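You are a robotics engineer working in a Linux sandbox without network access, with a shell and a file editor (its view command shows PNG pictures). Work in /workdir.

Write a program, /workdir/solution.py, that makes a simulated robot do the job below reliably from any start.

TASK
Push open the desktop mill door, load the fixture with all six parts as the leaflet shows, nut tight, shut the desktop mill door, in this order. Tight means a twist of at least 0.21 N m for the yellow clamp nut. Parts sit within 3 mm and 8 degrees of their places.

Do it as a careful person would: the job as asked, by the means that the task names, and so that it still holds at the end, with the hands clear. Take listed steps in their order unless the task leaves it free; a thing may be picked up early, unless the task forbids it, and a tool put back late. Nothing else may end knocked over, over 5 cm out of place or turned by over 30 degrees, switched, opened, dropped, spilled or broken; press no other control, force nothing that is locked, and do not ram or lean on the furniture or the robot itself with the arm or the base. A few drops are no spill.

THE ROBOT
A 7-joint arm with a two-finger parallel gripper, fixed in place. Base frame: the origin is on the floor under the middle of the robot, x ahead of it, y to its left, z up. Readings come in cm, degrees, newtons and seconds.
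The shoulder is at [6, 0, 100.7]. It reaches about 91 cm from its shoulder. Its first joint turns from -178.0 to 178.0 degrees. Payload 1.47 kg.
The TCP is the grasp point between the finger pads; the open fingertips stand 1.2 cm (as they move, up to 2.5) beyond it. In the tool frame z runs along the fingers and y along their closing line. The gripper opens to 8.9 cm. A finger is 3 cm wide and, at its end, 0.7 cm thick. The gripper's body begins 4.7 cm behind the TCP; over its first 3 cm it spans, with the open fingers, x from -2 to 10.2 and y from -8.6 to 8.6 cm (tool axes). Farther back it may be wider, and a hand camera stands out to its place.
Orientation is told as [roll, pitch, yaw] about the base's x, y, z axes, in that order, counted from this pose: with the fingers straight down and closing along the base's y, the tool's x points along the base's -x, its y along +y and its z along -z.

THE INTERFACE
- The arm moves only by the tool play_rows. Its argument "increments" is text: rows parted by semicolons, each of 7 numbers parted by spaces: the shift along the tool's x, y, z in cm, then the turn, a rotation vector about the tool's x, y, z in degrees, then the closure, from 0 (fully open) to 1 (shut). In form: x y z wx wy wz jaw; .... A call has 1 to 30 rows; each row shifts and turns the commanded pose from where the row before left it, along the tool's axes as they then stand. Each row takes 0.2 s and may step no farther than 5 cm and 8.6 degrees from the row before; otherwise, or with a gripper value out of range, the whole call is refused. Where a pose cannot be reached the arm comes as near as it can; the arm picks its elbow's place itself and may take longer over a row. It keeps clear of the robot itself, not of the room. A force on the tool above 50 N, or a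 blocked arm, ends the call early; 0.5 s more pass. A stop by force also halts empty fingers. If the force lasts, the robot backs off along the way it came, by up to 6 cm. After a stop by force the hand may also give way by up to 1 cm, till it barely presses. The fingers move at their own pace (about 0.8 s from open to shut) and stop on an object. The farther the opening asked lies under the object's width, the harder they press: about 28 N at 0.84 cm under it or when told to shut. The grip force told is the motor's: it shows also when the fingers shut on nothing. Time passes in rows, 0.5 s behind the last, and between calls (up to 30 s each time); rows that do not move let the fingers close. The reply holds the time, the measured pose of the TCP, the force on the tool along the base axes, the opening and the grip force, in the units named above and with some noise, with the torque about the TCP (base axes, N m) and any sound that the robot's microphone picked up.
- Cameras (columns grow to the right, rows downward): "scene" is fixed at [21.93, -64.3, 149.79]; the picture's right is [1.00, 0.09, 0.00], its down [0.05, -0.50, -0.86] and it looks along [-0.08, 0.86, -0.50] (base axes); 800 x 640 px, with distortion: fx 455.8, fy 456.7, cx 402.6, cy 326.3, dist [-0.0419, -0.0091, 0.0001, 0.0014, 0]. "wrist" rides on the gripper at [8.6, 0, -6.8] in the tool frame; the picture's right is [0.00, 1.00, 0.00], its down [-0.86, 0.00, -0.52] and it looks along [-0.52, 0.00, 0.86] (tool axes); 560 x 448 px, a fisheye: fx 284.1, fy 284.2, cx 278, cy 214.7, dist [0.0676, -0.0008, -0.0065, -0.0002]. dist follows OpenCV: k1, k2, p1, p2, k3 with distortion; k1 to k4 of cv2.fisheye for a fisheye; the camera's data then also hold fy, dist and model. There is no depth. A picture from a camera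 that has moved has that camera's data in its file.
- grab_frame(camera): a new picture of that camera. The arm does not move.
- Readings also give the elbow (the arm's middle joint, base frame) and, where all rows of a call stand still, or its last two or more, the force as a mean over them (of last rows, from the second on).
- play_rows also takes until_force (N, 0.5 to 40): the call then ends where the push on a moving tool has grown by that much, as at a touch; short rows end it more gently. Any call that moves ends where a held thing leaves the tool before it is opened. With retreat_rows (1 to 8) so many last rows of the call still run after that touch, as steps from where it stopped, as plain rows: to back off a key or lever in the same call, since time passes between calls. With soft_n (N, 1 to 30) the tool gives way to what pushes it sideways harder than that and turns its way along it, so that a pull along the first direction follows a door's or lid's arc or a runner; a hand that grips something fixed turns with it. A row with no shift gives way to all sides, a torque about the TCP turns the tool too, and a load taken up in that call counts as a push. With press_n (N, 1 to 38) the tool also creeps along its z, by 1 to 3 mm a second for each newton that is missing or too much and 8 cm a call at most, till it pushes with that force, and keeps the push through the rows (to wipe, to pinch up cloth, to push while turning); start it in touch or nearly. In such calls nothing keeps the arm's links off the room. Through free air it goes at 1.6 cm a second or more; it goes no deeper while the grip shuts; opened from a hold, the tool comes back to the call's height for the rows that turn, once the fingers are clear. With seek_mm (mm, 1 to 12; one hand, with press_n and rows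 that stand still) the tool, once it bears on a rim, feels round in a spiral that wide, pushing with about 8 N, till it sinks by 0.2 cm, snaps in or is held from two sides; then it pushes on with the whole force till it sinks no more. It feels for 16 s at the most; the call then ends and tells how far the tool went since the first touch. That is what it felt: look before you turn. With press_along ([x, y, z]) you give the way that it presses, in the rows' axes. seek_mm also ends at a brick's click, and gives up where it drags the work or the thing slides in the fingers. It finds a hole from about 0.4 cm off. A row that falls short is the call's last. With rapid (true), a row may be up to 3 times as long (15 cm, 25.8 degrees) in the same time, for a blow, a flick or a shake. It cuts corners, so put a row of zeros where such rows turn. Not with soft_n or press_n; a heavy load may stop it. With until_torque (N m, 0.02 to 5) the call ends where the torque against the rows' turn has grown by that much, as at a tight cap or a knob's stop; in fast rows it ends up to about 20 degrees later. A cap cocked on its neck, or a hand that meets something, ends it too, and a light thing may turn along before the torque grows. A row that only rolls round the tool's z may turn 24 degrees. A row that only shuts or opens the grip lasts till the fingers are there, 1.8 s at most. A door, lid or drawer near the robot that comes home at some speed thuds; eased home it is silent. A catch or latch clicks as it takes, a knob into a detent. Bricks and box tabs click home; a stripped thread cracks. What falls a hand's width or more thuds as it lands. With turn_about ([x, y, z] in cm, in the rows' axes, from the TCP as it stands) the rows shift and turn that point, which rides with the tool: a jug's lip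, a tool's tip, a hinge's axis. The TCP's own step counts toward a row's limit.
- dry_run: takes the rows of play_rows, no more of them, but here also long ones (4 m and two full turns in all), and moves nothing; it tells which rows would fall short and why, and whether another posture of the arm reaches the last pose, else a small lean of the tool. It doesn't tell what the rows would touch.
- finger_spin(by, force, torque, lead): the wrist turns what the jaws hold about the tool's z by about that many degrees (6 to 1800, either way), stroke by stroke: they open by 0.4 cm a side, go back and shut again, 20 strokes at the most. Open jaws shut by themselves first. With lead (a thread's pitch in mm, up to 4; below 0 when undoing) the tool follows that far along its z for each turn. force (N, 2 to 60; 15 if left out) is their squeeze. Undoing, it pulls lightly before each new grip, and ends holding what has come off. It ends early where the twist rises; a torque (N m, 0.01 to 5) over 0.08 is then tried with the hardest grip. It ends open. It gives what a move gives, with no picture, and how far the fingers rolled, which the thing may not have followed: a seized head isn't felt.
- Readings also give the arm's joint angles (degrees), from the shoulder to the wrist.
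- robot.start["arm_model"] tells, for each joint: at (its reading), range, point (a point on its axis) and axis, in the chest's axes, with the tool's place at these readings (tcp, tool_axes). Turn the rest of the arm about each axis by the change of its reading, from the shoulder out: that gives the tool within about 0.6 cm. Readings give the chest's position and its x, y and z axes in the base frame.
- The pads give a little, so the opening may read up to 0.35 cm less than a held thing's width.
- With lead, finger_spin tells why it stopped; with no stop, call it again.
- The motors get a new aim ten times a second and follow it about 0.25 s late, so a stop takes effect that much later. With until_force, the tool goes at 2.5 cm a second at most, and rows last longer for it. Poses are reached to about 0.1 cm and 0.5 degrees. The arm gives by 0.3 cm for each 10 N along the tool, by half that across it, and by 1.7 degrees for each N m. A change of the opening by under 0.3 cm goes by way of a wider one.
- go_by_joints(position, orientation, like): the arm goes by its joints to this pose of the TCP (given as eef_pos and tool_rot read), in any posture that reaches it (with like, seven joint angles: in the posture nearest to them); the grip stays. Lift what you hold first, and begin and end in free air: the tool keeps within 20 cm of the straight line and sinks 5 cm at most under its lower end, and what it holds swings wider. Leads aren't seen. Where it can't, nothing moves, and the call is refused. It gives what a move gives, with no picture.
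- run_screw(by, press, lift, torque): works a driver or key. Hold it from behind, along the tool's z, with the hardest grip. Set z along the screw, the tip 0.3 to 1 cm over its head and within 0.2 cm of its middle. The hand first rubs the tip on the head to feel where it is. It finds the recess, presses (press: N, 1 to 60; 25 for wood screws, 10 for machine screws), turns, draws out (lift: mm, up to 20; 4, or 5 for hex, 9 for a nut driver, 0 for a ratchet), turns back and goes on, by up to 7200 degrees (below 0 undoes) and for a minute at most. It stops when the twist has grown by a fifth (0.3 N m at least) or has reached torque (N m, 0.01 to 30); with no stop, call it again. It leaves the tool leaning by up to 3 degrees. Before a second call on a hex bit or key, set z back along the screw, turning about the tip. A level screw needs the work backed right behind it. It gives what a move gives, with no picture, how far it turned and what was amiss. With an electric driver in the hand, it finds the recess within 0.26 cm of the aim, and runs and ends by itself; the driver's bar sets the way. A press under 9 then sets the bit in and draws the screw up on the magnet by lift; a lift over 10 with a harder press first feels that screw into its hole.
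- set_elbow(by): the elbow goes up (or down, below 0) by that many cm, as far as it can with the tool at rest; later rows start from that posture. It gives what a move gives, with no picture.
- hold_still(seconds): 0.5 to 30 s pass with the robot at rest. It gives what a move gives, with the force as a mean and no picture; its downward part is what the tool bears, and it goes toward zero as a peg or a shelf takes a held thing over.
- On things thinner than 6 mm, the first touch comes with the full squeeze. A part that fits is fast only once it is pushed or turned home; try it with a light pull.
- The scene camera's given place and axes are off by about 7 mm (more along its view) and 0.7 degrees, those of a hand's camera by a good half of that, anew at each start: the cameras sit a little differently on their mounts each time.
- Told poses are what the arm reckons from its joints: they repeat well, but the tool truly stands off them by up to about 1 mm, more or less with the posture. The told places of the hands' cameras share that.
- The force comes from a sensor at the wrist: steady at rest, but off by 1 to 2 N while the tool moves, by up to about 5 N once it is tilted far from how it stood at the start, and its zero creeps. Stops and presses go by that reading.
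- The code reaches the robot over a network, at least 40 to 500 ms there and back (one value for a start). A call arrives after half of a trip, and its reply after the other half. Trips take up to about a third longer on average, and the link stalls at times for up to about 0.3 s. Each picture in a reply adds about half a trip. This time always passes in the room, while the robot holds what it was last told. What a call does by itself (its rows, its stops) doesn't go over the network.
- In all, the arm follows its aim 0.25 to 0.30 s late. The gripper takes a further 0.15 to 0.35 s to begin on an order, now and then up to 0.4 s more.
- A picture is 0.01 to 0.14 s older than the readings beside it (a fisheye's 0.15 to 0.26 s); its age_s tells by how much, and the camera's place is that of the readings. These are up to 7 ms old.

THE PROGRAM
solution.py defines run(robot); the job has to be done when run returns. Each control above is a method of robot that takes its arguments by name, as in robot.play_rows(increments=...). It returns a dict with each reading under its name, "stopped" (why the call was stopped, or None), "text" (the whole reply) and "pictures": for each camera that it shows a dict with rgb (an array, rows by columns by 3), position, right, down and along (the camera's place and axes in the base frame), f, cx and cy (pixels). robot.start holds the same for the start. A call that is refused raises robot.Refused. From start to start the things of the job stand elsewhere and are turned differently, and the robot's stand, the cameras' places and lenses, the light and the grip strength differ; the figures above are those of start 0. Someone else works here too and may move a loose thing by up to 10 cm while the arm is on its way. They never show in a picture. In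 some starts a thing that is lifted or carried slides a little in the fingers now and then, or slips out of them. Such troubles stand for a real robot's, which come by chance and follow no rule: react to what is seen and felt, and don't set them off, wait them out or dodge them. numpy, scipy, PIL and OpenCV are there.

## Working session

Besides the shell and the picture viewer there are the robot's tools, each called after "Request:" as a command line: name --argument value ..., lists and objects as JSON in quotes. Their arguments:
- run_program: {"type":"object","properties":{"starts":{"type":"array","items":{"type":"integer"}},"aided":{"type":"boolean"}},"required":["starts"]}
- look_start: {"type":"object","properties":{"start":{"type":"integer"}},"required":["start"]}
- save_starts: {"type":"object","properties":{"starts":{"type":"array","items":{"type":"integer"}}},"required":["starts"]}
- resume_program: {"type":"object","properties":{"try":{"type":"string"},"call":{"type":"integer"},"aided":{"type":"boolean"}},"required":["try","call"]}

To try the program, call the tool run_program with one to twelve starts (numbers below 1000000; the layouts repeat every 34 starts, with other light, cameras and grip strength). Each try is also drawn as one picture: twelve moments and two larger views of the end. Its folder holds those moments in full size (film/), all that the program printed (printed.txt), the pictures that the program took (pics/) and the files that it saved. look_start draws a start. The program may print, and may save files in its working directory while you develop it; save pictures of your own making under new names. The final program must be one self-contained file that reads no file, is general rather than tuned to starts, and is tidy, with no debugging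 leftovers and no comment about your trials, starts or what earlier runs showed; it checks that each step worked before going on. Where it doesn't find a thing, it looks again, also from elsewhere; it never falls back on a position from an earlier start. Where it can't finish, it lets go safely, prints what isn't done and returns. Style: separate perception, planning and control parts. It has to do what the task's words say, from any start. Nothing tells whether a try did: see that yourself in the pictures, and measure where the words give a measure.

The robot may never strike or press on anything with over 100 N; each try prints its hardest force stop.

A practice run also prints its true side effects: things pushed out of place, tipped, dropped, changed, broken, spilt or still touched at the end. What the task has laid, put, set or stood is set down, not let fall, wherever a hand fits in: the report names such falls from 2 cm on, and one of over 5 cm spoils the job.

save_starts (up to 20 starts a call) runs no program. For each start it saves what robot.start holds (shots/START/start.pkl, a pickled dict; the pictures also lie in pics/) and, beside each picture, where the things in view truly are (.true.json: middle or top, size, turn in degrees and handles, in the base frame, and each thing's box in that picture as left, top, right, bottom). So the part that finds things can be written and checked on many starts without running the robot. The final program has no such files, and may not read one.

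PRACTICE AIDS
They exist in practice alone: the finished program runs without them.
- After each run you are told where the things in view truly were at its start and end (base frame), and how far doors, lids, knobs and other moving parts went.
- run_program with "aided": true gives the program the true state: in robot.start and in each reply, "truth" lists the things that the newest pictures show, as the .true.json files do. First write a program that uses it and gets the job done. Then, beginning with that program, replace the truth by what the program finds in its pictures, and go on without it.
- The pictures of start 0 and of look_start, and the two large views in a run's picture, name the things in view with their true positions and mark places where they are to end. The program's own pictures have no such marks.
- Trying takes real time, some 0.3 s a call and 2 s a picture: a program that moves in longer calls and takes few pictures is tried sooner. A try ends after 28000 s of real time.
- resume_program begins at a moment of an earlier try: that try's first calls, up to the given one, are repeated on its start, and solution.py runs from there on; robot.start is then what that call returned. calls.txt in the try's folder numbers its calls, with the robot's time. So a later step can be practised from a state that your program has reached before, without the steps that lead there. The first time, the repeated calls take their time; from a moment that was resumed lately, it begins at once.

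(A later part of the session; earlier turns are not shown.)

```bash
cd /workdir; cat dev/src/5_job.py
```

```text
# ======================================================================================
# The job
# ======================================================================================

TIGHTENING_TORQUE, PROOF_TORQUE = 0.3, 0.25  # N m; tight is 0.21
THREAD_LEAD = 1.25  # mm
TOUCH, PUSH, GUARD = 6.0, 10.0, 12.0  # N
CLOSE_VIEW = 38.0  # from farther off, a view doesn't show whether a part is right in its seat
MOST_TROUBLES, MOST_STEPS = 24, 90

# Where to look for parts, in the mill's frame: the target, the distance and the hand's yaw.
LOOKOUTS = (((-5, -31, 0), 36, 0), ((2, -40, 0), 34, -45), ((-19, -14, 0), 30, -20), ((2, -1, 4), 30, -20),
            ((0, -25, 0), 26, 90), ((0, -8, 4), 26, -90), ((-17, 10, 0), 34, -20), ((-8, -56, 0), 36, -60),
            ((14, -27, 0), 34, 30))


class Job:
    def __init__(self, robot):
        self.arm, self.scene = Arm(robot), Scene()
        self.planner = Planner(Kinematics(robot.start), self.scene)
        self.held = None
        self.last_seen = None  # where a part was that has since been missed
        self.survey_turns = itertools.cycle((0, 35, -35))
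        self.measured = self.surveyed = self.fixture_measured = self.tight = self.checked = False

    def next_step(self):
        """What is to be done now, by what is known; None when all is done."""
        scene = self.scene
        if scene.mill is None:
            return self.find_mill
        if not self.measured:
            return self.measure_workplace
        if self.checked:
            return self.shut_door if scene.door > 0 else None
        if scene.door < DOOR_TRAVEL:
            return self.open_door
        if not self.fixture_measured:
            return self.measure_fixture
        if not self.surveyed and not self.held:
            return self.survey
        if self.empty_seats():
            return self.load_part
        return self.check_fixture if self.tight else self.tighten

    def empty_seats(self):
        return [seat for seat in SEATS if seat not in self.scene.seated]

    def undone(self):
        parts = [f"{seat.name} in its place" for seat in self.empty_seats()]
        return parts + ([] if self.tight else ["nut tight"]) + ["door shut after loading"]

    # ---- Getting about

    def travel(self, goal, opening=None):
        arm = self.arm
        if opening:
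            arm.open(min(opening, arm.opening))
        for leg in self.planner.route(arm.pose, arm.joints[6], goal, arm.opening, self.held):
            start = arm.pose
            stopped = arm.follow(leg.poses, **({"until_force": GUARD} if leg.near else {}))
            self.check_hold()
            if stopped:
                self.planner.failures.append(arm.pose)
                back = start[:3, 3] - arm.pose[:3, 3]
                arm.shift(unit(back) * min(length(back), 3.0), 2 * GUARD)
                raise Trouble(f"stopped on the way: {stopped}")
            arm.keep_elbow_up()
        if opening:
            arm.open(opening)

    def descend(self, pose):
        if self.arm.move(pose, TOUCH, 0.35) and pose_gap(self.arm.pose, pose)[0] > 0.25:
            self.planner.failures.append(pose)
            self.arm.move(shifted(pose, HOVER * UP), 2 * GUARD)
            self.surveyed = False
            raise Trouble("the fingers met something on their way down")

    def rise(self):
        stopped = self.arm.shift(HOVER * UP, 2 * GUARD)
        self.check_hold()
        if stopped and self.held:
            self.planner.failures.append(self.arm.pose)
            self.arm.shift(-HOVER * UP, TOUCH, CREEP)
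            self.release()
            self.miss(self.arm.pose[:3, 3], "the part could not be lifted")

    def look_at(self, target, distance, yaw):
        pose = self.planner.look_pose(self.scene.point(*target), distance, yaw, self.arm.mount[:3, 3])
        self.travel(pose, FULL_OPENING)
        return self.arm.look()

    def look_round(self, target, distance, yaws):
        """Views of a target, until two of them are from well apart."""
        views = []
        for yaw in yaws:
            views.append(self.look_at(target, distance, yaw))
            if pose_gap(views[0].tool, views[-1].tool)[1] > 40:
                break
        return views

    # ---- Finding things

    def find_mill(self):
        arm, kinematics = self.arm, self.planner.kinematics
        for swing in (0, -35, 70, -105):
            if swing:
                station = kinematics.stations(arm.pose, arm.joints[6])
                arm.shift(UP * (TABLE_HEIGHT + 42 - station[2]), GUARD)
                pivot = make_pose(kinematics.shoulder)
                arm.follow(pivot @ make_pose(rotation=turn(np.linspace(0, swing, 60)[1:, None] * UP))
                           @ inverse(pivot) @ arm.pose, until_force=GUARD)
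            fit = search_mill([View(arm.picture("scene")), arm.look()])
            if fit.quality > 0.28:
                self.scene.mill = fit.pose
                return
        raise Trouble("the mill is not seen")

    def measure_workplace(self):
        scene, arm = self.scene, self.arm
        target, distance, yaw = LOOKOUTS[0]
        self.travel(self.planner.look_pose(scene.point(*target), distance + 5, yaw, arm.mount[:3, 3]))
        self.planner.failures.append(arm.pose)
        arm.calibrate()
        views = [arm.look(), self.look_at(*LOOKOUTS[1]), self.look_at(*LOOKOUTS[2])]
        fit = fit_mill(views, scene)
        if fit.quality < 0.35:
            scene.mill = None
            raise Trouble("the mill's outline is not seen clearly")
        scene.mill = fit.pose
        scene.leaflet = search_leaflet(views[:2], scene)
        if scene.leaflet is None:
            scene.leaflet = search_leaflet([self.look_at((20, -44, 6), 38, 0)], scene)
        self.planner.failures.clear()
        self.measured = True
        self.surveyed = self.take_stock(views) and all(part.kind.lean(part.pose) < 1 for part in scene.loose)

    def measure_fixture(self):
        views = self.look_round((4, 0, PLATE_TOP), 16, (0, -70, 70))
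        clear = [view for view in views if fit_fixture([view], self.scene.mill).quality > 0.65]
        fit = fit_fixture(clear, self.scene.mill)
        if fit.quality < 0.45:
            self.planner.failures += [view.tool for view in views]
            raise Trouble("the fixture's holes are not seen clearly")
        self.scene.mill, self.fixture_measured = fit.pose, True

    def survey(self):
        """Looks from one place after another till all parts are accounted for, and closer at any that has tipped."""
        scene, lookouts = self.scene, list(LOOKOUTS)
        if self.last_seen is not None:
            lookouts.sort(key=lambda lookout: length((lookout[0] - scene.local(self.last_seen))[:2]) > 14)
        views, aside = [], next(self.survey_turns)
        for target, distance, yaw in lookouts:
            views.append(self.look_at(target, distance, yaw + aside))
            if len(views) > 1 and self.take_stock(views):
                break
        for part in [part for part in scene.loose if part.kind.lean(part.pose) > 1]:
            views = self.look_round(scene.local(part.position), 20, aside + np.array([0, -70, 70])) + views
            self.take_stock(views)
        self.surveyed, self.last_seen = True, None

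    def take_stock(self, views):
        """Notes which parts are seated and where the others lie; tells whether all are accounted for."""
        scene = self.scene
        for seat in list(scene.seated):
            self.check_seat(seat, views)
        scene.loose = find_parts(views, scene)
        for seat, part in itertools.product(self.empty_seats(), scene.loose):
            if part.kind is seat.kind and scene.sits_in(seat, part.pose):
                scene.loose.remove(part)
                scene.seated[seat] = part
        return all(sum(part.kind is kind for part in scene.loose) >= sum(s.kind is kind for s in self.empty_seats())
                   for kind in KINDS)

    def check_seat(self, seat, views):
        """Whether the seat's part is in place, as far as the views show it; if not, the seat counts as empty."""
        scene, part = self.scene, self.scene.seated[seat]
        others = [box for other in scene.seated.values() if other is not part for box in other.boxes()]
        views = [view for view in views if length(view.eye - part.position) < CLOSE_VIEW]
        fit = fit_seated(views, seat.kind, part.pose, others + scene.walls() + placed(scene.mill, [STUD]))
        if fit.views and (fit.quality < 0.45 or not scene.sits_in(seat, fit.pose)):
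            del scene.seated[seat]
        elif seat.kind is NUT:
            part.pose = fit.pose
        return seat in scene.seated

    # ---- The door

    def open_door(self):
        self.slide_door(DOOR_TRAVEL)

    def shut_door(self):
        self.slide_door(0.0)

    def slide_door(self, goal):
        """Pushes the door by its handle, with the side of a finger, and eases it against its stop."""
        arm, scene = self.arm, self.scene
        cage = self.planner.cage_pose(goal)
        self.travel(shifted(cage, HOVER * UP), CAGE_OPENING)
        self.descend(cage)
        end = shifted(cage, scene.mill[:3, 1] * (goal - scene.door))
        onward = scene.mill[:3, 1] * (1 if goal else -1)
        stopped = arm.move(end, 2 * GUARD, 1.2) or arm.move(shifted(end, onward * CAGE_OPENING * 0.7), GUARD, CREEP)
        arm.shift(-1.2 * onward, 3 * GUARD)
        scene.door = np.clip(scene.door + (arm.pose - cage)[:3, 3] @ scene.mill[:3, 1], 1, DOOR_TRAVEL - 1)
        self.rise()
        views = [self.look_at(HANDLE + (-3, scene.door, 0), 22, 0)]
        seen = measure_door(views, scene)
        if seen is None:
            seen = measure_door(views + [self.look_at(HANDLE + (-3, DOOR_TRAVEL / 2, 0), 32, 0)], scene)
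        if seen is None or not stopped or abs(seen - goal) > 0.8:
            scene.door = scene.door if seen is None else np.clip(seen, 0.1, DOOR_TRAVEL - 0.1)
            raise Trouble("the door is not at its stop")
        scene.door = goal

    # ---- The parts

    def load_part(self):
        """Brings the next part to its seat, by way of a free place on the table where it must."""
        seat = self.empty_seats()[0]
        place = Place(self.scene.seat_pose(seat), seat.entry, seat.slack)
        if not self.held:
            plan = self.choose(seat, place)
            if not self.pick(plan):
                return
            if plan.place is not place:
                self.set_aside(plan.place)
                return
        if self.held.kind is not seat.kind or not self.put(place):
            self.set_aside()
            raise Trouble(f"the {seat.name} did not go in")
        self.scene.seated[seat] = Part(seat.kind, place.pose)
        if not self.check_seat(seat, [self.arm.look()]):
            self.miss(place.pose[:3, 3], f"the {seat.name} is not seen in its place")

    def choose(self, seat, place):
        """The best plan for the seat. A part that lies astray on the fixture is taken first."""
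        scene, planner = self.scene, self.planner
        astray = [part for part in scene.loose if box_distance(scene.local(part.position) * (1, 1, 0), PLATE) < 2]
        parts = astray or [part for part in scene.loose if part.kind is seat.kind]
        plans = [planner.transfer(part, place) for part in parts if part.kind is seat.kind]
        if not any(plans):
            plans = [planner.relay(part, place if part.kind is seat.kind else None) for part in parts]
        if not any(plans):
            self.miss(None, f"no {seat.kind.name} is found that can be grasped")
        return min(filter(None, plans), key=lambda plan: plan.cost)

    def miss(self, position, reason):
        self.held, self.surveyed, self.last_seen = None, False, position
        raise Trouble(reason)

    def check_hold(self):
        if self.held and not -0.5 < self.arm.opening - self.held.width < 0.25:
            self.arm.open(self.arm.opening + RELEASE_PLAY)
            self.miss(self.arm.pose[:3, 3], f"the {self.held.kind.name} has left the fingers")

    def pick(self, plan):
        """Looks at the part from close by and lifts it; False if it has to be planned anew."""
        arm, part, opening = self.arm, plan.part, grasp_opening(plan.width)
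        self.travel(shifted(plan.grasp, HOVER * UP), opening)
        fit = track_part(arm.look(), part, self.scene)
        if fit.quality < 0.6:
            self.planner.failures.append(plan.grasp)
            self.miss(part.position, f"the {part.kind.name} is not where it was")
        change, part.pose = fit.pose @ inverse(part.pose), fit.pose
        grasp = change @ plan.grasp
        obstacles = self.scene.obstacles(without=part)
        if pose_gap(grasp, plan.grasp)[0] > 0.6 or np.isinf(self.planner.rate(grasp[None], opening, obstacles)[0]):
            return False
        arm.move(shifted(grasp, 0.7 * HOVER * UP), TOUCH)
        self.descend(grasp)
        arm.squeeze()
        if not -0.4 < arm.opening - plan.width < 0.2:
            self.planner.failures.append(grasp)
            arm.open(max(opening, arm.opening + RELEASE_PLAY))
            self.rise()
            self.miss(part.position, f"the fingers did not get the {part.kind.name}")
        grip = inverse(arm.pose) @ part.pose
        grip[:3, :3], grip[1, 3] = (inverse(grasp) @ part.pose)[:3, :3], 0.0
        self.held = Held(part.kind, grip, plan.width)
        self.scene.loose.remove(part)
        self.rise()
        return True

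    def line_up(self, place):
        """Carries the part over the place and sees how it sits in the fingers; the setting, or None."""
        for _ in range(3):
            setting = self.planner.setting(self.held, place)
            if not setting:
                return None
            self.travel(shifted(setting.pose, (setting.rise + HOVER) * UP))
            fit = fit_held(self.arm.look(), self.held.kind, self.held.grip)
            self.check_hold()
            shift, angle = pose_gap(fit.pose, self.held.grip)
            if fit.quality > 0.5 and (shift > 0.18 or angle > 2):
                self.held = self.held._replace(grip=fit.pose)
            before, setting = setting, self.planner.setting(self.held, place)
            if not setting or pose_gap(setting.pose, before.pose)[1] < 20:
                return setting
        return None

    def put(self, place):
        """Lowers the held part into the place, lets go and rises; False if it doesn't go down."""
        arm = self.arm
        for _ in range(3):
            setting = self.line_up(place)
            if not setting:
                return False
            arm.move(shifted(setting.pose, (place.entry + 0.6) * UP), TOUCH)
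            arm.move(shifted(setting.pose, -0.5 * UP), TOUCH if place.entry else TOUCH / 2, CREEP)
            self.check_hold()
            down = setting.pose[2, 3] + setting.rise + np.clip(place.entry / 2, 0.2, 0.3)
            if place.entry and arm.pose[2, 3] > down:
                arm.seek(PUSH)
                self.check_hold()
            if arm.pose[2, 3] < down + (0 if place.entry else 0.4):
                self.release()
                return True
            self.rise()
        self.planner.failures.append(setting.pose)
        return False

    def release(self):
        width, self.held = self.held.width, None
        self.arm.open(width + RELEASE_PLAY)
        self.rise()

    def set_aside(self, place=None):
        """Sets the held part down on the table."""
        kind, obstacles = self.held.kind, self.scene.obstacles()
        others = (place for rest in kind.rests() for place in self.planner.free_places(kind, rest, obstacles))
        for place in itertools.chain([place] if place else [], others):
            if self.put(place):
                self.scene.loose.append(Part(kind, place.pose))
                return
        raise Trouble(f"no place to set the {kind.name} down")

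    # ---- The nut

    def tighten(self):
        """Runs the nut down till the twist rises, then feels with a slow turn that it bears the twist asked."""
        arm, nut = self.arm, self.scene.seated[SEATS[-1]]
        grasp, opening = self.planner.spin_pose(nut), grasp_opening(2 * NUT.half[0])
        self.travel(shifted(grasp, HOVER * UP), opening)
        self.descend(grasp)
        if any(arm.spin(1800, TIGHTENING_TORQUE, THREAD_LEAD) for _ in range(4)):
            arm.squeeze()
            self.tight = "torque" in (arm.wrench(6, PROOF_TORQUE) or "")
            arm.open(opening)
        nut.pose = self.scene.mill @ make_pose(UP * NUT_HOME)
        self.rise()
        if not self.tight:
            self.miss(nut.position, "the nut is not tight")

    def check_fixture(self):
        self.take_stock(self.look_round((1, 0, PLATE_TOP), 20, (-100, -30, 60)))
        nut = self.scene.seated.get(SEATS[-1])
        if self.empty_seats() or self.scene.local(nut.position)[2] > NUT_HOME + 0.3:
            self.tight = False
            self.miss(self.scene.point(0, 0, 0), "the fixture is not as the leaflet shows")
        self.checked = True

    def let_go(self):
        """Leaves the hand empty and clear of everything."""
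        try:
            if self.held:
                self.set_aside()
            if self.measured:
                self.look_at(*LOOKOUTS[0])
        except Trouble:
            if self.held:
                self.arm.shift(UP * (TABLE_HEIGHT - self.arm.pose[2, 3]), TOUCH, 0.35)
                self.release()


def run(robot):
    job, troubles = Job(robot), 0
    for _ in range(MOST_STEPS):
        step = job.next_step()
        if step is None:
            print("Done: the fixture is loaded, the nut is tight and the door is shut.")
            return
        try:
            step()
        except (Trouble, robot.Refused) as trouble:
            print(f"Trouble: {trouble}")
            troubles += 1
            if troubles > MOST_TROUBLES:
                break
    job.let_go()
    print("Not done: " + ", ".join(job.undone()))
```

```bash
cd /workdir; cat dev/src/2_perception.py
```

```text
# ======================================================================================
# Perception: from pictures to poses
# ======================================================================================

Fit = namedtuple("Fit", "pose quality views")
COLOUR_FLOOR = {"red": 0.22, "yellow": 0.16, "blue": 0.3}
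COLOUR_EDGE_INSET = 0.4  # px by which a colour's edge lies inside the true outline
COLOUR_EDGE_DOUBT = 0.25  # px by which that differs with the light
EDGE_NOISE = 0.5  # px
PART_SIGHT = 55.0  # from farther off, a part can't be told from other coloured things


class View:
    """One picture, with its camera's pose and lens and the boxes of the hand that stand in it."""

    def __init__(self, picture, camera=None, tool=None, opening=FULL_OPENING):
        self.camera = told_camera(picture) if camera is None else camera
        self.tool, self.opening = tool, opening
        self.hand = [] if tool is None else placed(tool, hand_shadow(opening))
        self.focal = np.array([picture["f"], picture.get("fy", picture["f"])])
        self.centre = np.array([picture["cx"], picture["cy"]])
        self.fisheye = picture.get("model") == "fisheye"
        self.dist = np.r_[picture.get("dist", []), np.zeros(5)][:5]
        rgb = np.asarray(picture["rgb"], np.float32)
        self.size = np.array(rgb.shape[1::-1])
        greys = rgb[::4, ::4].reshape(-1, 3)
        greys = np.vstack([greys[(greys.min(1) > 40) & (greys.max(1) < 245)], np.ones((1, 3), np.float32)])
        tints = greys / greys.mean(1, keepdims=True)
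        rgb = rgb / np.median(tints[np.ptp(tints, axis=1) < 0.35], axis=0)
        red, green, blue = np.moveaxis(rgb, 2, 0)
        self.brightness = rgb.max(2)
        self.chroma = {"red": red - green - 1.5 * np.maximum(green - blue, 0),
                       "yellow": np.minimum(red, green) - blue, "blue": blue - red}
        self.purity = {name: cv2.GaussianBlur(chroma / (rgb.mean(2) + 20), (0, 0), 0.6)
                       for name, chroma in self.chroma.items()}

    @property
    def eye(self):
        return self.camera[:3, 3]

    def mask(self, colour):
        return self.purity[colour] > COLOUR_FLOOR[colour]

    def project(self, points):
        local = (points - self.eye) @ self.camera[:3, :3]
        k = self.dist
        if self.fisheye:
            radius = length(local[..., :2]) + 1e-12
            angle = np.minimum(np.arctan2(radius, local[..., 2]), 1.6)
            bent = angle * np.polyval([k[3], k[2], k[1], k[0], 1], angle ** 2)
            flat = local[..., :2] * (bent / radius)[..., None]
        else:
            depth = np.maximum(local[..., 2], length(local[..., :2]) / 1.6 + 1e-9)
            x, y = local[..., 0] / depth, local[..., 1] / depth
            r2 = x * x + y * y
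            radial = np.polyval([k[4], k[1], k[0], 1], r2)
            flat = np.stack([x * radial + 2 * k[2] * x * y + k[3] * (r2 + 2 * x * x),
                             y * radial + 2 * k[3] * x * y + k[2] * (r2 + 2 * y * y)], -1)
        return flat * self.focal + self.centre

    def on_level(self, pixels, z):
        """The points at height z that these pixels show."""
        flat = ((np.asarray(pixels, float) - self.centre) / self.focal).reshape(-1, 1, 2)
        if self.fisheye:
            flat = cv2.fisheye.undistortPoints(flat, np.eye(3), self.dist[:4])
        else:
            flat = cv2.undistortPoints(flat, np.eye(3), self.dist)
        rays = np.c_[flat[:, 0], np.ones(len(flat))] @ self.camera[:3, :3].T
        return self.eye + rays * ((z - self.eye[2]) / np.minimum(rays[:, 2], -1e-3))[:, None]

    def shows(self, points, boxes=(), border=4):
        pixels = self.project(points)
        inside = ((pixels > border) & (pixels < self.size - 1 - border)).all(1)
        if self.fisheye:
            inside &= length((pixels - self.centre) / self.focal) < 1.1
        return inside & ~hidden(self.eye, points, self.hand + list(boxes))


def told_camera(picture):
    axes = np.c_[picture["right"], picture["down"], picture["along"]]
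    return make_pose(picture["position"], Rotation.from_matrix(axes).as_matrix())


def hand_shadow(opening):
    """The boxes of the hand that its own camera sees."""
    fingers = [Box(box.pose, box.half + (0.12, 0.0, 0.12)) for box in finger_boxes(opening + 0.2)]
    return fingers + body_boxes(opening)[:4] + [make_box(-2.2, 2.2, -5.1, 5.1, -7.7, -4.7)]


def sample(image, pixels):
    return ndimage.map_coordinates(image, [pixels[..., 1], pixels[..., 0]], order=1, output=float)


def find_edges(image, pixels, normals, reach, least):
    """Where the image falls most steeply along each normal: the offsets, and which are clear edges."""
    steps = np.arange(-reach - 2, reach + 2.01, 0.25)
    profiles = sample(image, pixels[:, None] + steps[:, None] * normals[:, None])
    slope = -4 * ndimage.gaussian_filter1d(profiles, 3, axis=1, order=1, mode="nearest")
    peak = slope[:, 8:-8].argmax(1) + 8
    before, at, after = (slope[np.arange(len(peak)), peak + i] for i in (-1, 0, 1))
    between = 0.125 * (before - after) / np.minimum(before - 2 * at + after, -1e-9)
    return steps[peak] + np.clip(between, -0.25, 0.25), (at > least) & (at >= before) & (at >= after)


def colour_edges(colour):
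    """An edge finder for the rim of a coloured thing."""
    def finder(view, pixels, normals, reach):
        rough, found = find_edges(np.minimum(view.purity[colour], 0.9), pixels, normals, reach, 0.04)
        fine, sharp = find_edges(view.chroma[colour], pixels + rough[:, None] * normals, normals, 1.25, 2.0)
        return rough + np.where(sharp, fine + COLOUR_EDGE_INSET, 0.0), found
    return finder


def dark_edges(view, pixels, normals, reach):
    """An edge finder for the rim of a dark thing."""
    return find_edges(-view.brightness, pixels, normals, reach, 5.0)


def silhouette(view, vertices):
    """Points on the outline of a convex body, with the directions along it and out of it."""
    middle = vertices.mean(0)
    ahead = unit(middle - view.eye)
    across = unit(np.cross(view.camera[:3, 1], ahead))
    rays = vertices - view.eye
    flat = np.c_[rays @ across, rays @ np.cross(ahead, across)] / np.maximum(rays @ ahead, 0.1)[:, None]
    flat *= view.focal[0]
    hull = cv2.convexHull(flat.astype(np.float32), returnPoints=False).ravel()
    ends = np.roll(hull, -1)
    sides = length(flat[ends] - flat[hull])
    run = np.r_[0, np.cumsum(sides)]
    count = int(np.clip(run[-1] / 3, 24, 120))
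    at = (np.arange(count) + 0.5) * run[-1] / count
    side = np.searchsorted(run, at) - 1
    along = vertices[ends[side]] - vertices[hull[side]]
    points = vertices[hull[side]] + along * ((at - run[side]) / sides[side])[:, None]
    return points, along, points - middle


def body_outline(bodies, boxes=()):
    """The outline of convex bodies, as far as the hand and the boxes leave it in view."""
    def outline(view, pose):
        pieces = [silhouette(view, apply(pose, body)) for body in bodies]
        points, along, outward = (np.vstack(piece) for piece in zip(*pieces))
        seen = view.shows(points, boxes)
        seen &= seen.mean() > 0.35
        return points[seen], along[seen], outward[seen]
    return outline


def fit_pose(views, outline, finder, start, spread, reaches, axes=np.eye(3), inset=0.01):
    """Moves a pose until its outline lies on the pictures' edges.

    spread: how far it may be from the start, along and about the axes. reaches: how many pixels
    each round searches. inset: by how many pixels all edges may lie inside or outside the outline.
    The quality is the share of the outline that ends up on an edge.
    """
    spread, change, pose = np.r_[spread, inset], np.zeros(7), start
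    shares = []
    for reach in reaches:
        normal_matrix, gradient = np.diag(spread ** -2), -change / spread ** 2
        shares = []
        for view in views:
            points, along, outward = outline(view, pose)
            if not len(points):
                continue
            pixels = view.project(points)
            slopes = np.stack([view.project(points + 1e-3 * axis) - pixels for axis in np.eye(3)], -1) * 1e3
            normals = unit(np.einsum("nij,nj->ni", slopes, along))[:, ::-1] * (1, -1)
            normals *= np.sign(np.einsum("ni,nij,nj->n", normals, slopes, outward))[:, None]
            offsets, found = finder(view, pixels + change[6] * normals, normals, reach)
            shares.append(np.mean(found & (np.abs(offsets) < 1.5)))
            pull = np.einsum("ni,nij->nj", normals, slopes)
            jacobian = np.c_[pull @ axes, np.radians(np.cross(points - pose[:3, 3], pull) @ axes), np.ones(len(pull))]
            weights = found / (1 + (3 * offsets / reach) ** 2) / EDGE_NOISE ** 2
            normal_matrix += jacobian.T @ (jacobian * weights[:, None])
            gradient += jacobian.T @ (weights * offsets)
        change += np.linalg.solve(normal_matrix, gradient)
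        change[6] = np.clip(change[6], -1, 1)
        pose = make_pose(start[:3, 3] + axes @ change[:3], turn(axes @ change[3:6]) @ start[:3, :3])
    return Fit(pose, np.mean(shares) if shares else 0.0, len(shares))


def best_fit(fits):
    return max(fits, key=lambda fit: fit.quality)


# ---- The hand camera's mount, from the fingers' edges


def finger_outline(view, pose):
    tip, inner = fingertip(view.opening) - 0.06, view.opening / 2 + 0.01
    edges = (((1.5, inner + 0.28, tip), (1.5, inner + 0.55, tip), (0, 0, 1)),
             ((1.5, inner + 0.725, tip - 0.25), (1.5, inner + 0.725, tip - 1.4), (0, 1, 0)),
             ((1.0, inner, tip), (-1.0, inner, tip), (0, -1, 1)),
             ((-1.45, inner, tip - 0.6), (-1.45, inner, tip - 3.0), (-1, -1, 0)))
    edges = np.array([np.array(edge) * (1, side, 1) for side in (1, -1) for edge in edges])
    points = np.vstack([np.linspace(a, b, 6) for a, b, _ in edges])
    along, outward = np.repeat(edges[:, 1] - edges[:, 0], 6, 0), np.repeat(edges[:, 2], 6, 0)
    return apply(pose, points), along @ pose[:3, :3].T, outward @ pose[:3, :3].T


def fit_fingers(views):
    """Where the fingers appear in views given in the tool frame; the mount is off by the inverse."""
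    steps = np.arange(-1.8, 1.81, 0.15)
    shifts = np.stack(np.meshgrid(steps, steps, steps), -1).reshape(-1, 3)
    scores = np.zeros(len(shifts))
    for view in views:
        points, _, outward = (array[1::3] for array in finger_outline(view, np.eye(4)))
        points = points + shifts[:, None]
        image = np.log(view.brightness + 5)
        contrast = (sample(image, view.project(points + 0.12 * outward))
                    - sample(image, view.project(points - 0.12 * outward)))
        scores += np.clip(contrast, -0.6, 0.6).mean(1)
    start = make_pose(shifts[scores.argmax()])
    return fit_pose(views, finger_outline, dark_edges, start, [0.5] * 3 + [0.4] * 3, (5, 4, 3, 2, 2))


# ---- The mill, its handle and its fixture, and the leaflet


def marks(colour, weight, xs, ys, zs):
    return [(colour, weight, np.array(point, float)) for point in itertools.product(xs, ys, zs)]


def mill_marks():
    """Points of the mill that are blue (weight over zero) and points next to them that are not."""
    along_wall, along_band = np.arange(-10, 17, 3.7), np.arange(-16, 48, 4.5)
    return (marks("blue", 0.6, along_wall, [-18.3], [5, 12, 18.5]) + marks("blue", 1, along_wall, [-17.6], [20.6])
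            + marks("blue", 1, [17.6], along_band, [30.3]) + marks("blue", 1, [-15.1], [-12.7], [12, 18.5])
            + marks("blue", -0.8, along_wall, [-13.5], [20.6]) + marks("blue", -0.6, along_wall, [-20], [0])
            + marks("blue", -0.8, [-15, 21], [-18.3], [5, 12, 18.5])
            + marks("blue", -0.5, [17.6], along_band, [23]) + marks("blue", -0.5, [21], along_band, [33]))


def leaflet_marks():
    """Points of the leaflet's drawings that are coloured, and points between them that are not."""
    yellow = ((12.5, 11.5), (7.7, 15), (8.6, 6.3), (6.6, -0.1), (9.5, 2.5), (4, -8.3), (7.2, -8.3),
              (4, -17.3), (7.2, -17.3), (5.6, -12.7), (20.9, -3.5), (20, -7.5))
    blue = ((3.3, 17), (2.7, 13), (8.6, 4.4), (7.6, 0.8), (5.6, -10.2), (5.6, -15.3), (20.9, -15.2))
    plain = ((12.5, 16), (7.7, 11), (4, 4), (4, -4), (12.5, -4), (10, -12.7), (12.5, -17), (17, 15), (17, 3))
    spots = ([("yellow", 1, s) for s in yellow] + [("blue", 1, s) for s in blue]
             + [(colour, -1, s) for s in plain for colour in ("yellow", "blue")])
    return [(colour, weight, apply(SHEET, (*spot, 0))) for colour, weight, spot in spots]


def match_marks(views, pattern, centre, span, step, yaws):
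    """The upright pose near a centre at which a pattern of marks agrees best with the pictures."""
    inner = int(span / step)
    margin = int(max(length(point[:2]) for _, _, point in pattern) / step) + 2
    offsets = np.arange(-inner - margin, inner + margin + 1) * step
    grid = centre + np.stack(np.meshgrid(offsets, offsets, [0.0], indexing="ij"), -1)[:, :, 0]
    layers = {(colour, z): sum(sample(view.mask(colour).astype(np.float32), view.project(grid + z * UP))
                               for view in views)
              for colour, z in {(colour, point[2]) for colour, _, point in pattern}}
    best = Fit(None, -np.inf, len(views))
    for yaw in yaws:
        score, rotation = 0.0, turn(UP * yaw)
        for colour, weight, point in pattern:
            i, j = np.rint((rotation @ point)[:2] / step).astype(int) + margin
            score = score + weight * layers[colour, point[2]][i:i + 2 * inner + 1, j:j + 2 * inner + 1]
        score /= len(views) * sum(max(weight, 0) for _, weight, _ in pattern)
        if score.max() > best.quality:
            i, j = np.unravel_index(score.argmax(), score.shape)
            best = Fit(make_pose(grid[i + margin, j + margin], rotation), score.max(), len(views))
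    return best


def search_mill(views):
    rough = match_marks(views, mill_marks(), UP * TABLE_HEIGHT, 90, 1.5, np.arange(0, 360, 4)).pose
    return match_marks(views, mill_marks(), rough[:3, 3], 4, 0.5, heading(rough[:3, 0]) + np.arange(-5, 5.1))


def handle_body():
    return np.vstack([ring(HANDLE_RADIUS, z, 16) for z in (-HANDLE_HALF_LENGTH, HANDLE_HALF_LENGTH)])


def fit_mill(views, scene):
    """The mill's pose from the outlines of its blue wall and its handle."""
    bodies = [corners(SIDE_WALL), handle_body() + HANDLE + (0, scene.door, 0)]
    door = placed(scene.mill @ make_pose((1.5, scene.door + 1.5, 0)), [DOOR])
    starts = [scene.mill @ flat_pose(x, y, 0, yaw) for x, y, yaw in np.vstack([np.zeros(3), np.diag((2, 2, 4)),
                                                                                -np.diag((2, 2, 4))])]
    return best_fit(fit_pose(views, body_outline(bodies, door), colour_edges("blue"), start,
                             (2, 2, 1e-3, 1e-3, 1e-3, 3), (16, 12, 8, 5, 4, 3)) for start in starts)


def measure_door(views, scene):
    """How far the door stands open, from where its handle is; None if the handle is not seen."""
    slides = np.arange(-1.5, DOOR_TRAVEL + 1.6, 0.1)
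    axis = HANDLE + np.linspace(-4, 4, 9)[:, None] * UP + slides[:, None, None] * (0, 1, 0)
    scores = []
    for view in views:
        blue = view.mask("blue").astype(np.float32)
        shares = [sample(blue, view.project(apply(scene.mill, axis + (0, side, 0)))).mean(1)
                  for side in (0, -1.6, 1.6)]
        scores.append(shares[0] - (shares[1] + shares[2]) / 2)
    total = ndimage.gaussian_filter1d(np.sum(scores, 0), 4)
    best = total.argmax()
    return slides[best] if max(score[best] for score in scores) > 0.45 else None


def holes_outline(view, pose):
    rim = ring(PIN_HOLE_RADIUS, 0.0, 24)
    points = apply(pose, np.vstack([hole + rim for hole in PIN_HOLES]))
    outward = np.vstack([rim, rim]) @ pose[:3, :3].T
    seen = view.shows(points, placed(pose, [STUD, PEGS]))
    return points[seen], np.cross(UP, outward)[seen], outward[seen]


def fit_fixture(views, mill):
    """The mill's pose from the fixture's two dark pin holes."""
    steps = np.arange(-1.5, 1.51, 0.1)
    guesses = np.array([mill @ flat_pose(x, y, 0, yaw) for x in steps for y in steps for yaw in (-2, 0, 2)])
    scores = np.zeros(len(guesses))
    for view, hole in itertools.product(views, PIN_HOLES):
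        for radius, sign in ((0.25, -1), (0.7, 1)):
            points = np.einsum("gij,nj->gni", guesses[:, :3, :3], hole + ring(radius, 0.0, 8))
            levels = np.log(sample(view.brightness, view.project(points + guesses[:, None, :3, 3])) + 5)
            scores += sign * (levels.min(1) if sign > 0 else levels.mean(1))
    return fit_pose(views, holes_outline, dark_edges, guesses[scores.argmax()],
                    (0.5, 0.5, 0.004, 1e-3, 1e-3, 2), (4, 3, 2, 2))


def search_leaflet(views, scene):
    fit = match_marks(views, leaflet_marks(), scene.point(18, -45, 0), 22, 0.7, scene.yaw + np.arange(-36, 37, 3))
    return fit.pose if fit.quality * len(views) > 0.6 else None


# ---- The parts


def fit_part(views, kind, start, spread, reaches, boxes=(), axes=np.eye(3)):
    body = kind.solid if kind is NUT else kind.body
    return fit_pose(views, body_outline([body], boxes), colour_edges(kind.colour), start, spread, reaches, axes,
                    COLOUR_EDGE_DOUBT)


def blobs(view, colour):
    """The pixels of each patch of a colour."""
    mask = cv2.morphologyEx(view.mask(colour).astype(np.uint8), cv2.MORPH_OPEN, np.ones((3, 3), np.uint8))
    count, labels, stats, _ = cv2.connectedComponentsWithStats(mask, connectivity=4)
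    return [np.argwhere(labels == i)[:, ::-1] for i in range(1, count) if stats[i, cv2.CC_STAT_AREA] >= 30]


def resting_guesses(view, pixels, kind, scene):
    """The poses in which a resting part would make about this patch of the picture."""
    thinned = pixels[::len(pixels) // 300 + 1]
    for support, rest in itertools.product(scene.supports(), kind.rests()):
        top = support.pose[2, 3] + support.half[2]
        patch = view.on_level(thinned, top + kind.depth(rest))
        middle = patch.mean(0)
        foot = np.array([[middle[0], middle[1], top + 0.1]])
        if (box_distance(foot, support)[0] > 1.0 or min(box_distance(foot, b)[0] for b in scene.supports()) < 0
                or length(middle - view.eye) > PART_SIGHT or not view.shows(middle[None], scene.walls())[0]):
            continue
        poses = [make_pose(middle, turn(UP * yaw) @ rest) for yaw in range(0, 180, 12)]
        hull = cv2.convexHull(pixels.astype(np.float32))
        overlaps = []
        for pose in poses[:1] if kind.round and abs(rest[2, 2]) > 0.5 else poses:
            shape = cv2.convexHull(view.project(apply(pose, kind.body)).astype(np.float32))
            shared = cv2.intersectConvexConvex(hull, shape)[0]
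            overlaps.append(shared / (cv2.contourArea(hull) + cv2.contourArea(shape) - shared + 1e-9))
        if max(overlaps) > 0.55:
            yield poses[int(np.argmax(overlaps))]


def foot_contrast(views, pose):
    """How much darker or brighter than its surroundings the place of a pin's steel shank is."""
    total = 0.0
    for view in views:
        axis = apply(pose, [(0, 0, z) for z in (-1.5, -1.7, -1.9, -2.05)])
        if view.shows(axis).all() and not hidden(view.eye, axis[-1:], placed(pose, PIN.boxes[:1]))[0]:
            across = unit(np.cross(pose[:3, 2], axis[0] - view.eye))
            band = axis + np.linspace(-0.8, 0.8, 17)[:, None, None] * across
            profile = np.log(sample(view.brightness, view.project(band)).mean(1) + 5)
            total += np.abs(np.diff(profile)).sum() - abs(profile[-1] - profile[0])
    return total


def settle_ends(views, kind, pose):
    """A pin's head looks the same from both ends: point a lying one the way its shank is seen."""
    if kind is not PIN or abs(kind.lean(pose) - 90) > 45:
        return pose
    return max((pose, pose @ make_pose(rotation=turn((180, 0, 0)))), key=lambda p: foot_contrast(views, p))


def explain_blob(views, view, pixels, colour, scene):
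    """The part that makes this patch and agrees with the other views, or None."""
    best, best_score = None, 0.6
    for kind in (kind for kind in KINDS if kind.colour == colour):
        for guess in resting_guesses(view, pixels, kind, scene):
            for tilt, penalty in ((0.02, 0.0), (15.0, 0.12)):
                fit = fit_part(views, kind, guess, (1, 1, 0.005 + tilt / 30, tilt, tilt, 15), (6, 4, 3, 2, 2),
                               scene.walls())
                score = fit.quality - penalty - 0.08 * (kind.lean(fit.pose) > 45) - 0.15 * (fit.views < 2)
                if score > best_score and scene.sinking(kind, fit.pose) < 0.3 + scene.sinking(kind, guess):
                    best, best_score = Part(kind, settle_ends(views, kind, fit.pose)), score
                if fit.quality > 0.85:
                    break
    return best


def find_parts(views, scene):
    """The loose parts that the views show."""
    parts, seated = [], list(scene.seated.values())
    for view, colour in itertools.product(views, COLOUR_FLOOR):
        for pixels in blobs(view, colour):
            far = view.on_level(pixels.mean(0), scene.mill[2, 3] - 1)
            known = [part for part in parts + seated if part.kind.colour == colour]
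            if hidden(view.eye, far, [Box(part.pose, part.kind.half + 0.3) for part in known])[0]:
                continue
            part = explain_blob(views, view, pixels, colour, scene)
            if part and all(box_distance(part.position[None], k.boxes()[0])[0] > 0.3 for k in known):
                parts.append(part)
    return parts


def track_part(view, part, scene):
    """A closer measure of a resting part whose place is about known."""
    yaw = 0.01 if part.kind.round and abs(part.pose[2, 2]) > 0.95 else 8
    boxes = scene.walls() + [box for other in scene.loose if other is not part for box in other.boxes()]
    return fit_part([view], part.kind, part.pose, (0.6, 0.6, 0.005, 0.02, 0.02, yaw), (14, 9, 5, 3, 2, 2), boxes)


def fit_held(view, kind, grip):
    """The pose of the held part in the tool frame. It can only move between the pads, most likely outward."""
    def best(sides, pitches, spread):
        starts = [make_pose(grip[:3, 3] + (side, 0, slide), turn((0, pitch, 0)) @ grip[:3, :3])
                  for side, slide, pitch in itertools.product(sides, (0, 0.8), pitches)]
        return best_fit(fit_part([view], kind, view.tool @ start, spread, (12, 8, 5, 3, 2, 2), axes=view.tool[:3, :3])
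                        for start in starts)

    fit = best([0], [0], (0.025, 0.005, 0.4, 0.05, 0.2 if kind.round else 0.6, 0.05))
    if fit.quality < (0.5 if kind.round else 0.8):
        astray = best((0, -1, 1, -2, 2), (0, -20, 20), (0.3, 0.005, 0.4, 0.05, 8.0, 0.05))
        fit = astray if astray.quality > fit.quality + (0.3 if kind.round else 0.12) else fit
    return fit._replace(pose=inverse(view.tool) @ fit.pose)


def fit_seated(views, kind, pose, boxes):
    """A part at about this place in the fixture, whether it is right down or not."""
    spread = (0.015, 0.015, 0.3, 0.3, 0.3, 0.01) if kind.round else (0.1, 0.1, 0.05, 0.5, 0.5, 3.0)
    return fit_part(views, kind, pose, spread, (8, 5, 4, 3, 2, 2), boxes)
```

```bash
cd /workdir; cat dev/wrap.py dev/drop.py dev/show.sh dev/build.sh dev/replay.py dev/summ.py dev/ed.py; ls runs/015_start65; dev/show.sh 015_start65 . 220 | sed -n 70,130p
```

```text
# ---------------- development wrapper
import pickle as _pk, sys as _sys, time as _time, traceback as _tb
np.set_printoptions(precision=2, suppress=True, linewidth=200)
_run = run
import builtins as _b, io as _io
_OUT = _io.StringIO()
def print(*a, **k):
    _b.print(*a, file=_OUT)
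    if str(a[0]).startswith(('Trouble', 'Done', 'Not done', 'END')): _b.print(_RR[-1].n, *[str(x)[:110] for x in a])
_JOB = []
_init = Job.__init__
def _i(self, robot): _JOB.append(self); _init(self, robot)
Job.__init__ = _i
def _loc(p):
    j = _JOB[-1] if _JOB else None
    return j.scene.local(p) if j and hasattr(j, 'scene') and j.scene.mill is not None else np.array(p)
class _R:
    def __init__(s, r): s.r = r; s.start = r.start; s.Refused = r.Refused; s.log = [('start', {}, dict(r.start))]; s.n = 0; s.truth = None
    def __getattr__(s, name):
        def call(**k):
            d = getattr(s.r, name)(**k); s.n += 1; s.log.append((name, k, dict(d)))
            f = _sys._getframe(1); names = []
            while f and f.f_code.co_name != 'run': names.append(f.f_code.co_name); f = f.f_back
            tag = '/'.join(n for n in names[::-1] if n not in ('play', 'follow', 'load_part', 'w'))
            if name == 'grab_frame':
                s.truth = d.get('truth'); print(s.n, 'PIC', tag)
            elif name != 'hold_still':
                extra = {a: d[a] for a in ('the tool went since the first touch', 'fingers rolled', 'strokes') if a in d}
                print(s.n, f"t{d['time_s']:.0f}", tag, _loc(d['eef_pos']), 'F', d['force'], 'Tz', d['wrist_torque'][2], 'o', d['opening'], 'j', np.round(d['joint angles']).astype(int).tolist(), extra or '', ('STOP ' + d['stopped'][:110]) if d['stopped'] else '')
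            return d
        return call
_RR = []
def _true(pose):
    T = _RR[-1].truth if _RR else None
    if not T: return ''
    t = min(T, key=lambda t: length(pose[:3, 3] - t['centre']))
    return f"| est-true {pose[:3, 3] - t['centre']} {t['name']} tilt {t.get('tilt')}"
def _spy(name, show):
    f = globals()[name]
    def w(*a, **k):
        r = f(*a, **k); print('   >', name, show(r, *a)); return r
    globals()[name] = w
def _d(a, b): return f"{a[:3, 3] - b[:3, 3]} {turn_vector(a[:3, :3] @ b[:3, :3].T).round(1)}"
_spy('fit_fingers', lambda r, *a: f"q{r.quality:.2f} {_d(r.pose, np.eye(4))}")
_spy('search_mill', lambda r, *a: f"q{r.quality:.2f} {_d(r.pose, np.eye(4))}")
_spy('fit_mill', lambda r, *a: f"q{r.quality:.2f} {_d(r.pose, np.eye(4))}")
_spy('fit_fixture', lambda r, v, m: f"q{r.quality:.2f} {_d(r.pose, np.eye(4))} d {_d(r.pose, m)}")
_spy('search_leaflet', lambda r, v, sc: None if r is None else f"{sc.local(r[:3, 3])} {heading(r[:3, 0]) - sc.yaw:.0f}")
_spy('measure_door', lambda r, *a: r and round(r, 2))
_spy('find_parts', lambda r, *a: '; '.join(f"{p.kind.name.split()[-1]} {_loc(p.position).round(1)} {p.kind.lean(p.pose):.0f}" for p in r))
_spy('track_part', lambda r, v, p, *a: f"{p.kind.name} q{r.quality:.2f} {_d(r.pose, p.pose)} {_true(r.pose)}")
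_spy('fit_held', lambda r, v, k, g: f"q{r.quality:.2f} grip {g[:3, 3]} d {_d(r.pose, g)} {_true(v.tool @ r.pose)}")
_spy('fit_seated', lambda r, v, k, p, *a: f"{k.name} q{r.quality:.2f} n{r.views} {_d(r.pose, p)} {_true(p)}")
def run(robot):
    r = _R(robot); _RR.append(r); t = _time.time(); c = _time.process_time()
    try: _run(r)
    except Exception: _tb.print_exc(file=_sys.stdout)
    finally:
        print(f'END calls {r.n} real {_time.time() - t:.0f}s cpu {_time.process_time() - c:.0f}s')
        if type(robot).__name__ != 'Fake': _pk.dump(r.log, open('log.pkl', 'wb')); open('log.txt', 'w').write(_OUT.getvalue())
MOST_TROUBLES = 8
# ---------------- practice only: drops parts on purpose, to try the recovery
_line_up = Job.line_up; _dropped = set(); _rng = []
def _lu(self, place):
    if not _rng: _rng.append(np.random.default_rng(int(self.arm.robot.start['pictures']['wrist']['rgb'].sum())))
    rng, seat = _rng[0], self.empty_seats()[0]
    if seat not in _dropped:
        _dropped.add(seat); s = self.planner.setting(self.held, place)
        if s and rng.random() < 0.6:
            arm = self.arm
            poses = [p for l in self.planner.route(arm.pose, arm.joints[6], shifted(s.pose, (s.rise + HOVER) * UP), arm.opening, self.held) for p in l.poses]
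            n = int(rng.uniform(0.3, 1.0) * len(poses)) + 1
            arm.follow(poses[:n]); print('Trouble DROP', seat.name, self.scene.local(arm.pose[:3, 3]).round(1))
            arm.open(arm.opening + 0.6); arm.rest(); arm.squeeze(); self.check_hold()
    return _line_up(self, place)
Job.line_up = _lu
MOST_TROUBLES = 12
#!/bin/bash
# show.sh run [pattern]
sed 's/stopped in row [0-9]*: the force on the tool changed.*/FORCE/; s/ j \[[-0-9, ]*\] / /; s/stopped in row 8: it sank.*/SANK/; s/the tool went since the first touch/went/' /workdir/runs/$1/log.txt | grep -E "${2:-.}" | cut -c1-${3:-200}
#!/bin/bash
cd /workdir; cat dev/src/[1-5]_*.py > dev/sol.py; cp dev/sol.py solution.py
if [ -n "$1" ]; then cat dev/wrap.py >> solution.py; fi
if [ -n "$2" ]; then cat $2 >> solution.py; fi
import sys,pickle;sys.path.insert(0,'/workdir/dev')
class Done(BaseException):pass
class Fake:
    class Refused(Exception):pass
    def __init__(s,run,upto=10**9):
        s.L=pickle.load(open(f'/workdir/runs/{run}/log.pkl','rb'));s.start=s.L[0][2];s.i=0;s.upto=upto
    def __getattr__(s,name):
        def call(**k):
            s.i+=1
            if s.i>s.upto or s.i>=len(s.L):raise Done()
            if s.L[s.i][0]!=name:print('DIVERGED',s.i,name,s.L[s.i][0]);raise Done()
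            return s.L[s.i][2]
        return call
def replay(run,upto,quiet=True):
    import importlib.util,io,contextlib
    sp=importlib.util.spec_from_file_location('old',f'/workdir/runs/{run}/solution.py');m=importlib.util.module_from_spec(sp);sp.loader.exec_module(m);r=Fake(run,upto)
    with contextlib.redirect_stdout(io.StringIO() if quiet else sys.stdout):
        try:m.run(r)
        except Done:pass
    print('replayed to',r.i-1);return m,m._JOB[-1],r.L
import sys,pickle,glob,re,numpy as np,collections
for d in sorted(glob.glob(f'/workdir/runs/{sys.argv[1]}*'),key=lambda d:int(d.split('start')[-1])):
    T=open(d+'/log.txt').read().split('\n')
    stops=collections.Counter(l.split()[2] for l in T if 'STOP' in l)
    exp={'open_door/slide_door/move','shut_door/slide_door/move','put/move','tighten/spin','tighten/<genexpr>/spin','tighten/wrench','set_aside/put/move'}
    F=[np.array(re.search(r'F \[(.*?)\]',l).group(1).split(','),float) for l in T if ' F [' in l]
    q=lambda n:min([float(re.search(r' q([\d.]+)',l).group(1)) for l in T if '> '+n in l and ' n0 ' not in l] or [9])
    gap=max(np.linalg.norm(np.array(re.search(r'\[(.*?)\]',l).group(1).split(),float)) for l in T if '> fit_seated' in l)
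    print(d.split('/')[-1],'maxF %.0f'%max(map(np.linalg.norm,F)),'seeks',sum('seek' in l for l in T),'asides',sum('set_aside/put/release/open' in l for l in T),'q',[q(n) for n in('fit_fingers','search_mill','fit_mill','fit_fixture','track_part','fit_held','fit_seated')],'gap %.2f'%gap,{k:v for k,v in stops.items() if k not in exp})
def edit(p,*pairs):
    p='/workdir/dev/src/'+p;s=open(p).read()
    for a,b in pairs:
        assert s.count(a)==1,(s.count(a),a)
        s=s.replace(a,b)
    open(p,'w').write(s)
def between(p,a,b,new):
    p='/workdir/dev/src/'+p;s=open(p).read()
    assert s.count(a)==1,(s.count(a),a)
    i=s.index(a);j=s.index(b,i+1) if b else len(s)
    open(p,'w').write(s[:i]+new+s[j:])
calls.txt
film
film.png
log.pkl
log.txt
pics
printed.txt
solution.py
72 PIC look/picture
   > fit_seated stop pin q1.00 n1 [ 0.01 -0.01  0.01] [ 0.1 -0.1  0. ] | est-true [-0.06 -0.01  0.6 ] red stop pin tilt 0
73 t163 pick/travel [ -2.85 -21.62  29.11] F [-0.1, -0.2, 0.0] Tz -0.01 o 1.84  
74 t166 pick/travel [ -2.68 -21.62  29.08] F [0.0, -0.2, -0.2] Tz -0.01 o 1.84  
75 t168 pick/travel [ -2.92 -21.58  16.52] F [0.0, -0.1, 0.0] Tz 0.0 o 1.84  
76 t172 pick/travel [ -2.61 -21.62  10.5 ] F [-1.1, -0.7, 2.3] Tz 0.07 o 1.84  STOP FORCE
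77 t174 pick/travel/shift/move [ -2.9  -21.58  13.43] F [-0.1, 0.0, -0.2] Tz -0.01 o 1.84  
Trouble: stopped on the way: FORCE
78 t177 pick/travel [ -2.71 -21.53  10.46] F [-1.0, -0.1, 1.7] Tz 0.04 o 1.84  STOP FORCE
79 t179 pick/travel/shift/move [ -3.   -21.68  13.39] F [0.0, -0.2, -0.1] Tz -0.01 o 1.84  
Trouble: stopped on the way: FORCE
80 t183 pick/travel [ -2.75 -21.6   10.47] F [-0.9, -0.5, 1.9] Tz 0.04 o 1.84  STOP FORCE
81 t185 pick/travel/shift/move [ -3.09 -21.77  13.39] F [-0.2, 0.0, -0.3] Tz -0.02 o 1.84  
Trouble: stopped on the way: FORCE
82 t188 pick/travel [ -2.87 -21.52  10.46] F [-1.6, -0.1, 1.9] Tz 0.05 o 1.84  STOP FORCE
83 t190 pick/travel/shift/move [ -3.06 -21.87  13.4 ] F [-0.1, 0.0, -0.2] Tz -0.01 o 1.84  
Trouble: stopped on the way: FORCE
84 t194 pick/travel [ -2.79 -21.6   10.51] F [-0.3, 0.0, 1.6] Tz 0.01 o 1.84  STOP FORCE
85 t196 pick/travel/shift/move [ -3.1  -21.94  13.35] F [0.0, -0.1, -0.2] Tz 0.0 o 1.84  
Trouble: stopped on the way: FORCE
86 t198 pick/travel [ -2.88 -21.63  14.11] F [0.1, 0.0, -0.3] Tz -0.01 o 1.84  
87 t201 pick/travel [ -2.62 -21.59  10.49] F [-1.7, -0.2, 1.8] Tz 0.06 o 1.84  STOP FORCE
88 t203 pick/travel/shift/move [ -2.93 -21.68  13.48] F [-0.2, 0.1, -0.3] Tz -0.01 o 1.84  
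Trouble: stopped on the way: FORCE
89 t207 pick/travel [ -2.81 -21.54  10.48] F [-1.2, -0.5, 2.2] Tz 0.05 o 1.84  STOP FORCE
90 t209 pick/travel/shift/move [ -2.9  -21.74  13.45] F [-0.2, 0.0, -0.2] Tz -0.02 o 1.84  
Trouble: stopped on the way: FORCE
91 t213 pick/travel [ -2.84 -21.63  10.51] F [-1.3, -0.4, 1.9] Tz 0.05 o 1.84  STOP FORCE
92 t215 pick/travel/shift/move [ -2.95 -21.77  13.42] F [0.0, 0.1, -0.2] Tz 0.0 o 1.84  
Trouble: stopped on the way: FORCE
93 t219 pick/travel [ -2.75 -21.6   10.51] F [-0.9, -0.6, 2.3] Tz 0.05 o 1.84  STOP FORCE
94 t221 pick/travel/shift/move [ -3.02 -21.85  13.34] F [0.0, 0.1, -0.2] Tz -0.01 o 1.84  
Trouble: stopped on the way: FORCE
95 t225 pick/travel [ -2.78 -21.61  10.49] F [-0.2, -0.2, 2.1] Tz 0.0 o 1.84  STOP FORCE
96 t227 pick/travel/shift/move [ -3.12 -21.94  13.33] F [0.1, 0.2, -0.1] Tz -0.01 o 1.84  
Trouble: stopped on the way: FORCE
97 t230 pick/travel [ -2.64 -21.56  10.47] F [-0.5, -0.3, 0.7] Tz 0.02 o 1.84  STOP FORCE
98 t232 pick/travel/shift/move [ -3.05 -21.89  13.35] F [0.0, 0.1, -0.2] Tz -0.01 o 1.84  
Trouble: stopped on the way: FORCE
99 t234 pick/travel [ -3.07 -21.92  13.32] F [0.0, 0.1, -0.1] Tz -0.01 o 1.84  
100 t237 pick/travel [ -2.75 -21.58  10.48] F [-0.8, 0.3, 1.9] Tz 0.01 o 1.84  STOP FORCE
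101 t239 pick/travel/shift/move [ -3.19 -22.05  13.32] F [0.1, 0.1, -0.1] Tz -0.01 o 1.84  
Trouble: stopped on the way: FORCE
102 t241 pick/travel [ -2.8  -21.63  14.08] F [0.1, 0.2, -0.1] Tz 0.0 o 1.84  
103 t244 pick/travel [ -2.68 -21.58  10.5 ] F [-0.6, 0.5, 2.2] Tz 0.0 o 1.84  STOP FORCE
104 t246 pick/travel/shift/move [ -2.82 -21.67  13.4 ] F [-0.1, 0.2, -0.1] Tz -0.01 o 1.84  
Trouble: stopped on the way: FORCE
105 t248 let_go/look_at/travel [ -3.48 -23.03  15.12] F [0.0, 0.3, -0.1] Tz -0.01 o 1.84  
106 t250 let_go/look_at/travel [ -8.14 -32.35  27.43] F [0.1, 0.2, -0.4] Tz 0.0 o 1.84  
107 t257 let_go/look_at/travel [ -7.96 -32.37  27.4 ] F [0.0, 0.2, 0.0] Tz -0.01 o 1.84  
108 t259 let_go/look_at/travel [ -8.1  -32.34  27.4 ] F [0.0, 0.0, -0.1] Tz 0.0 o 1.84  
109 t261 let_go/look_at/travel/open [ -8.08 -32.34  27.43] F [-0.1, 0.3, -0.2] Tz -0.01 o 8.84  
111 PIC let_go/look_at/look/picture
Not done: right stop pin in its place, left blank in its place, right blank in its place, clamp bar in its place, clamp nut in its place, nut tight, door shut after loading
END calls 111 real 148s cpu 19s
```

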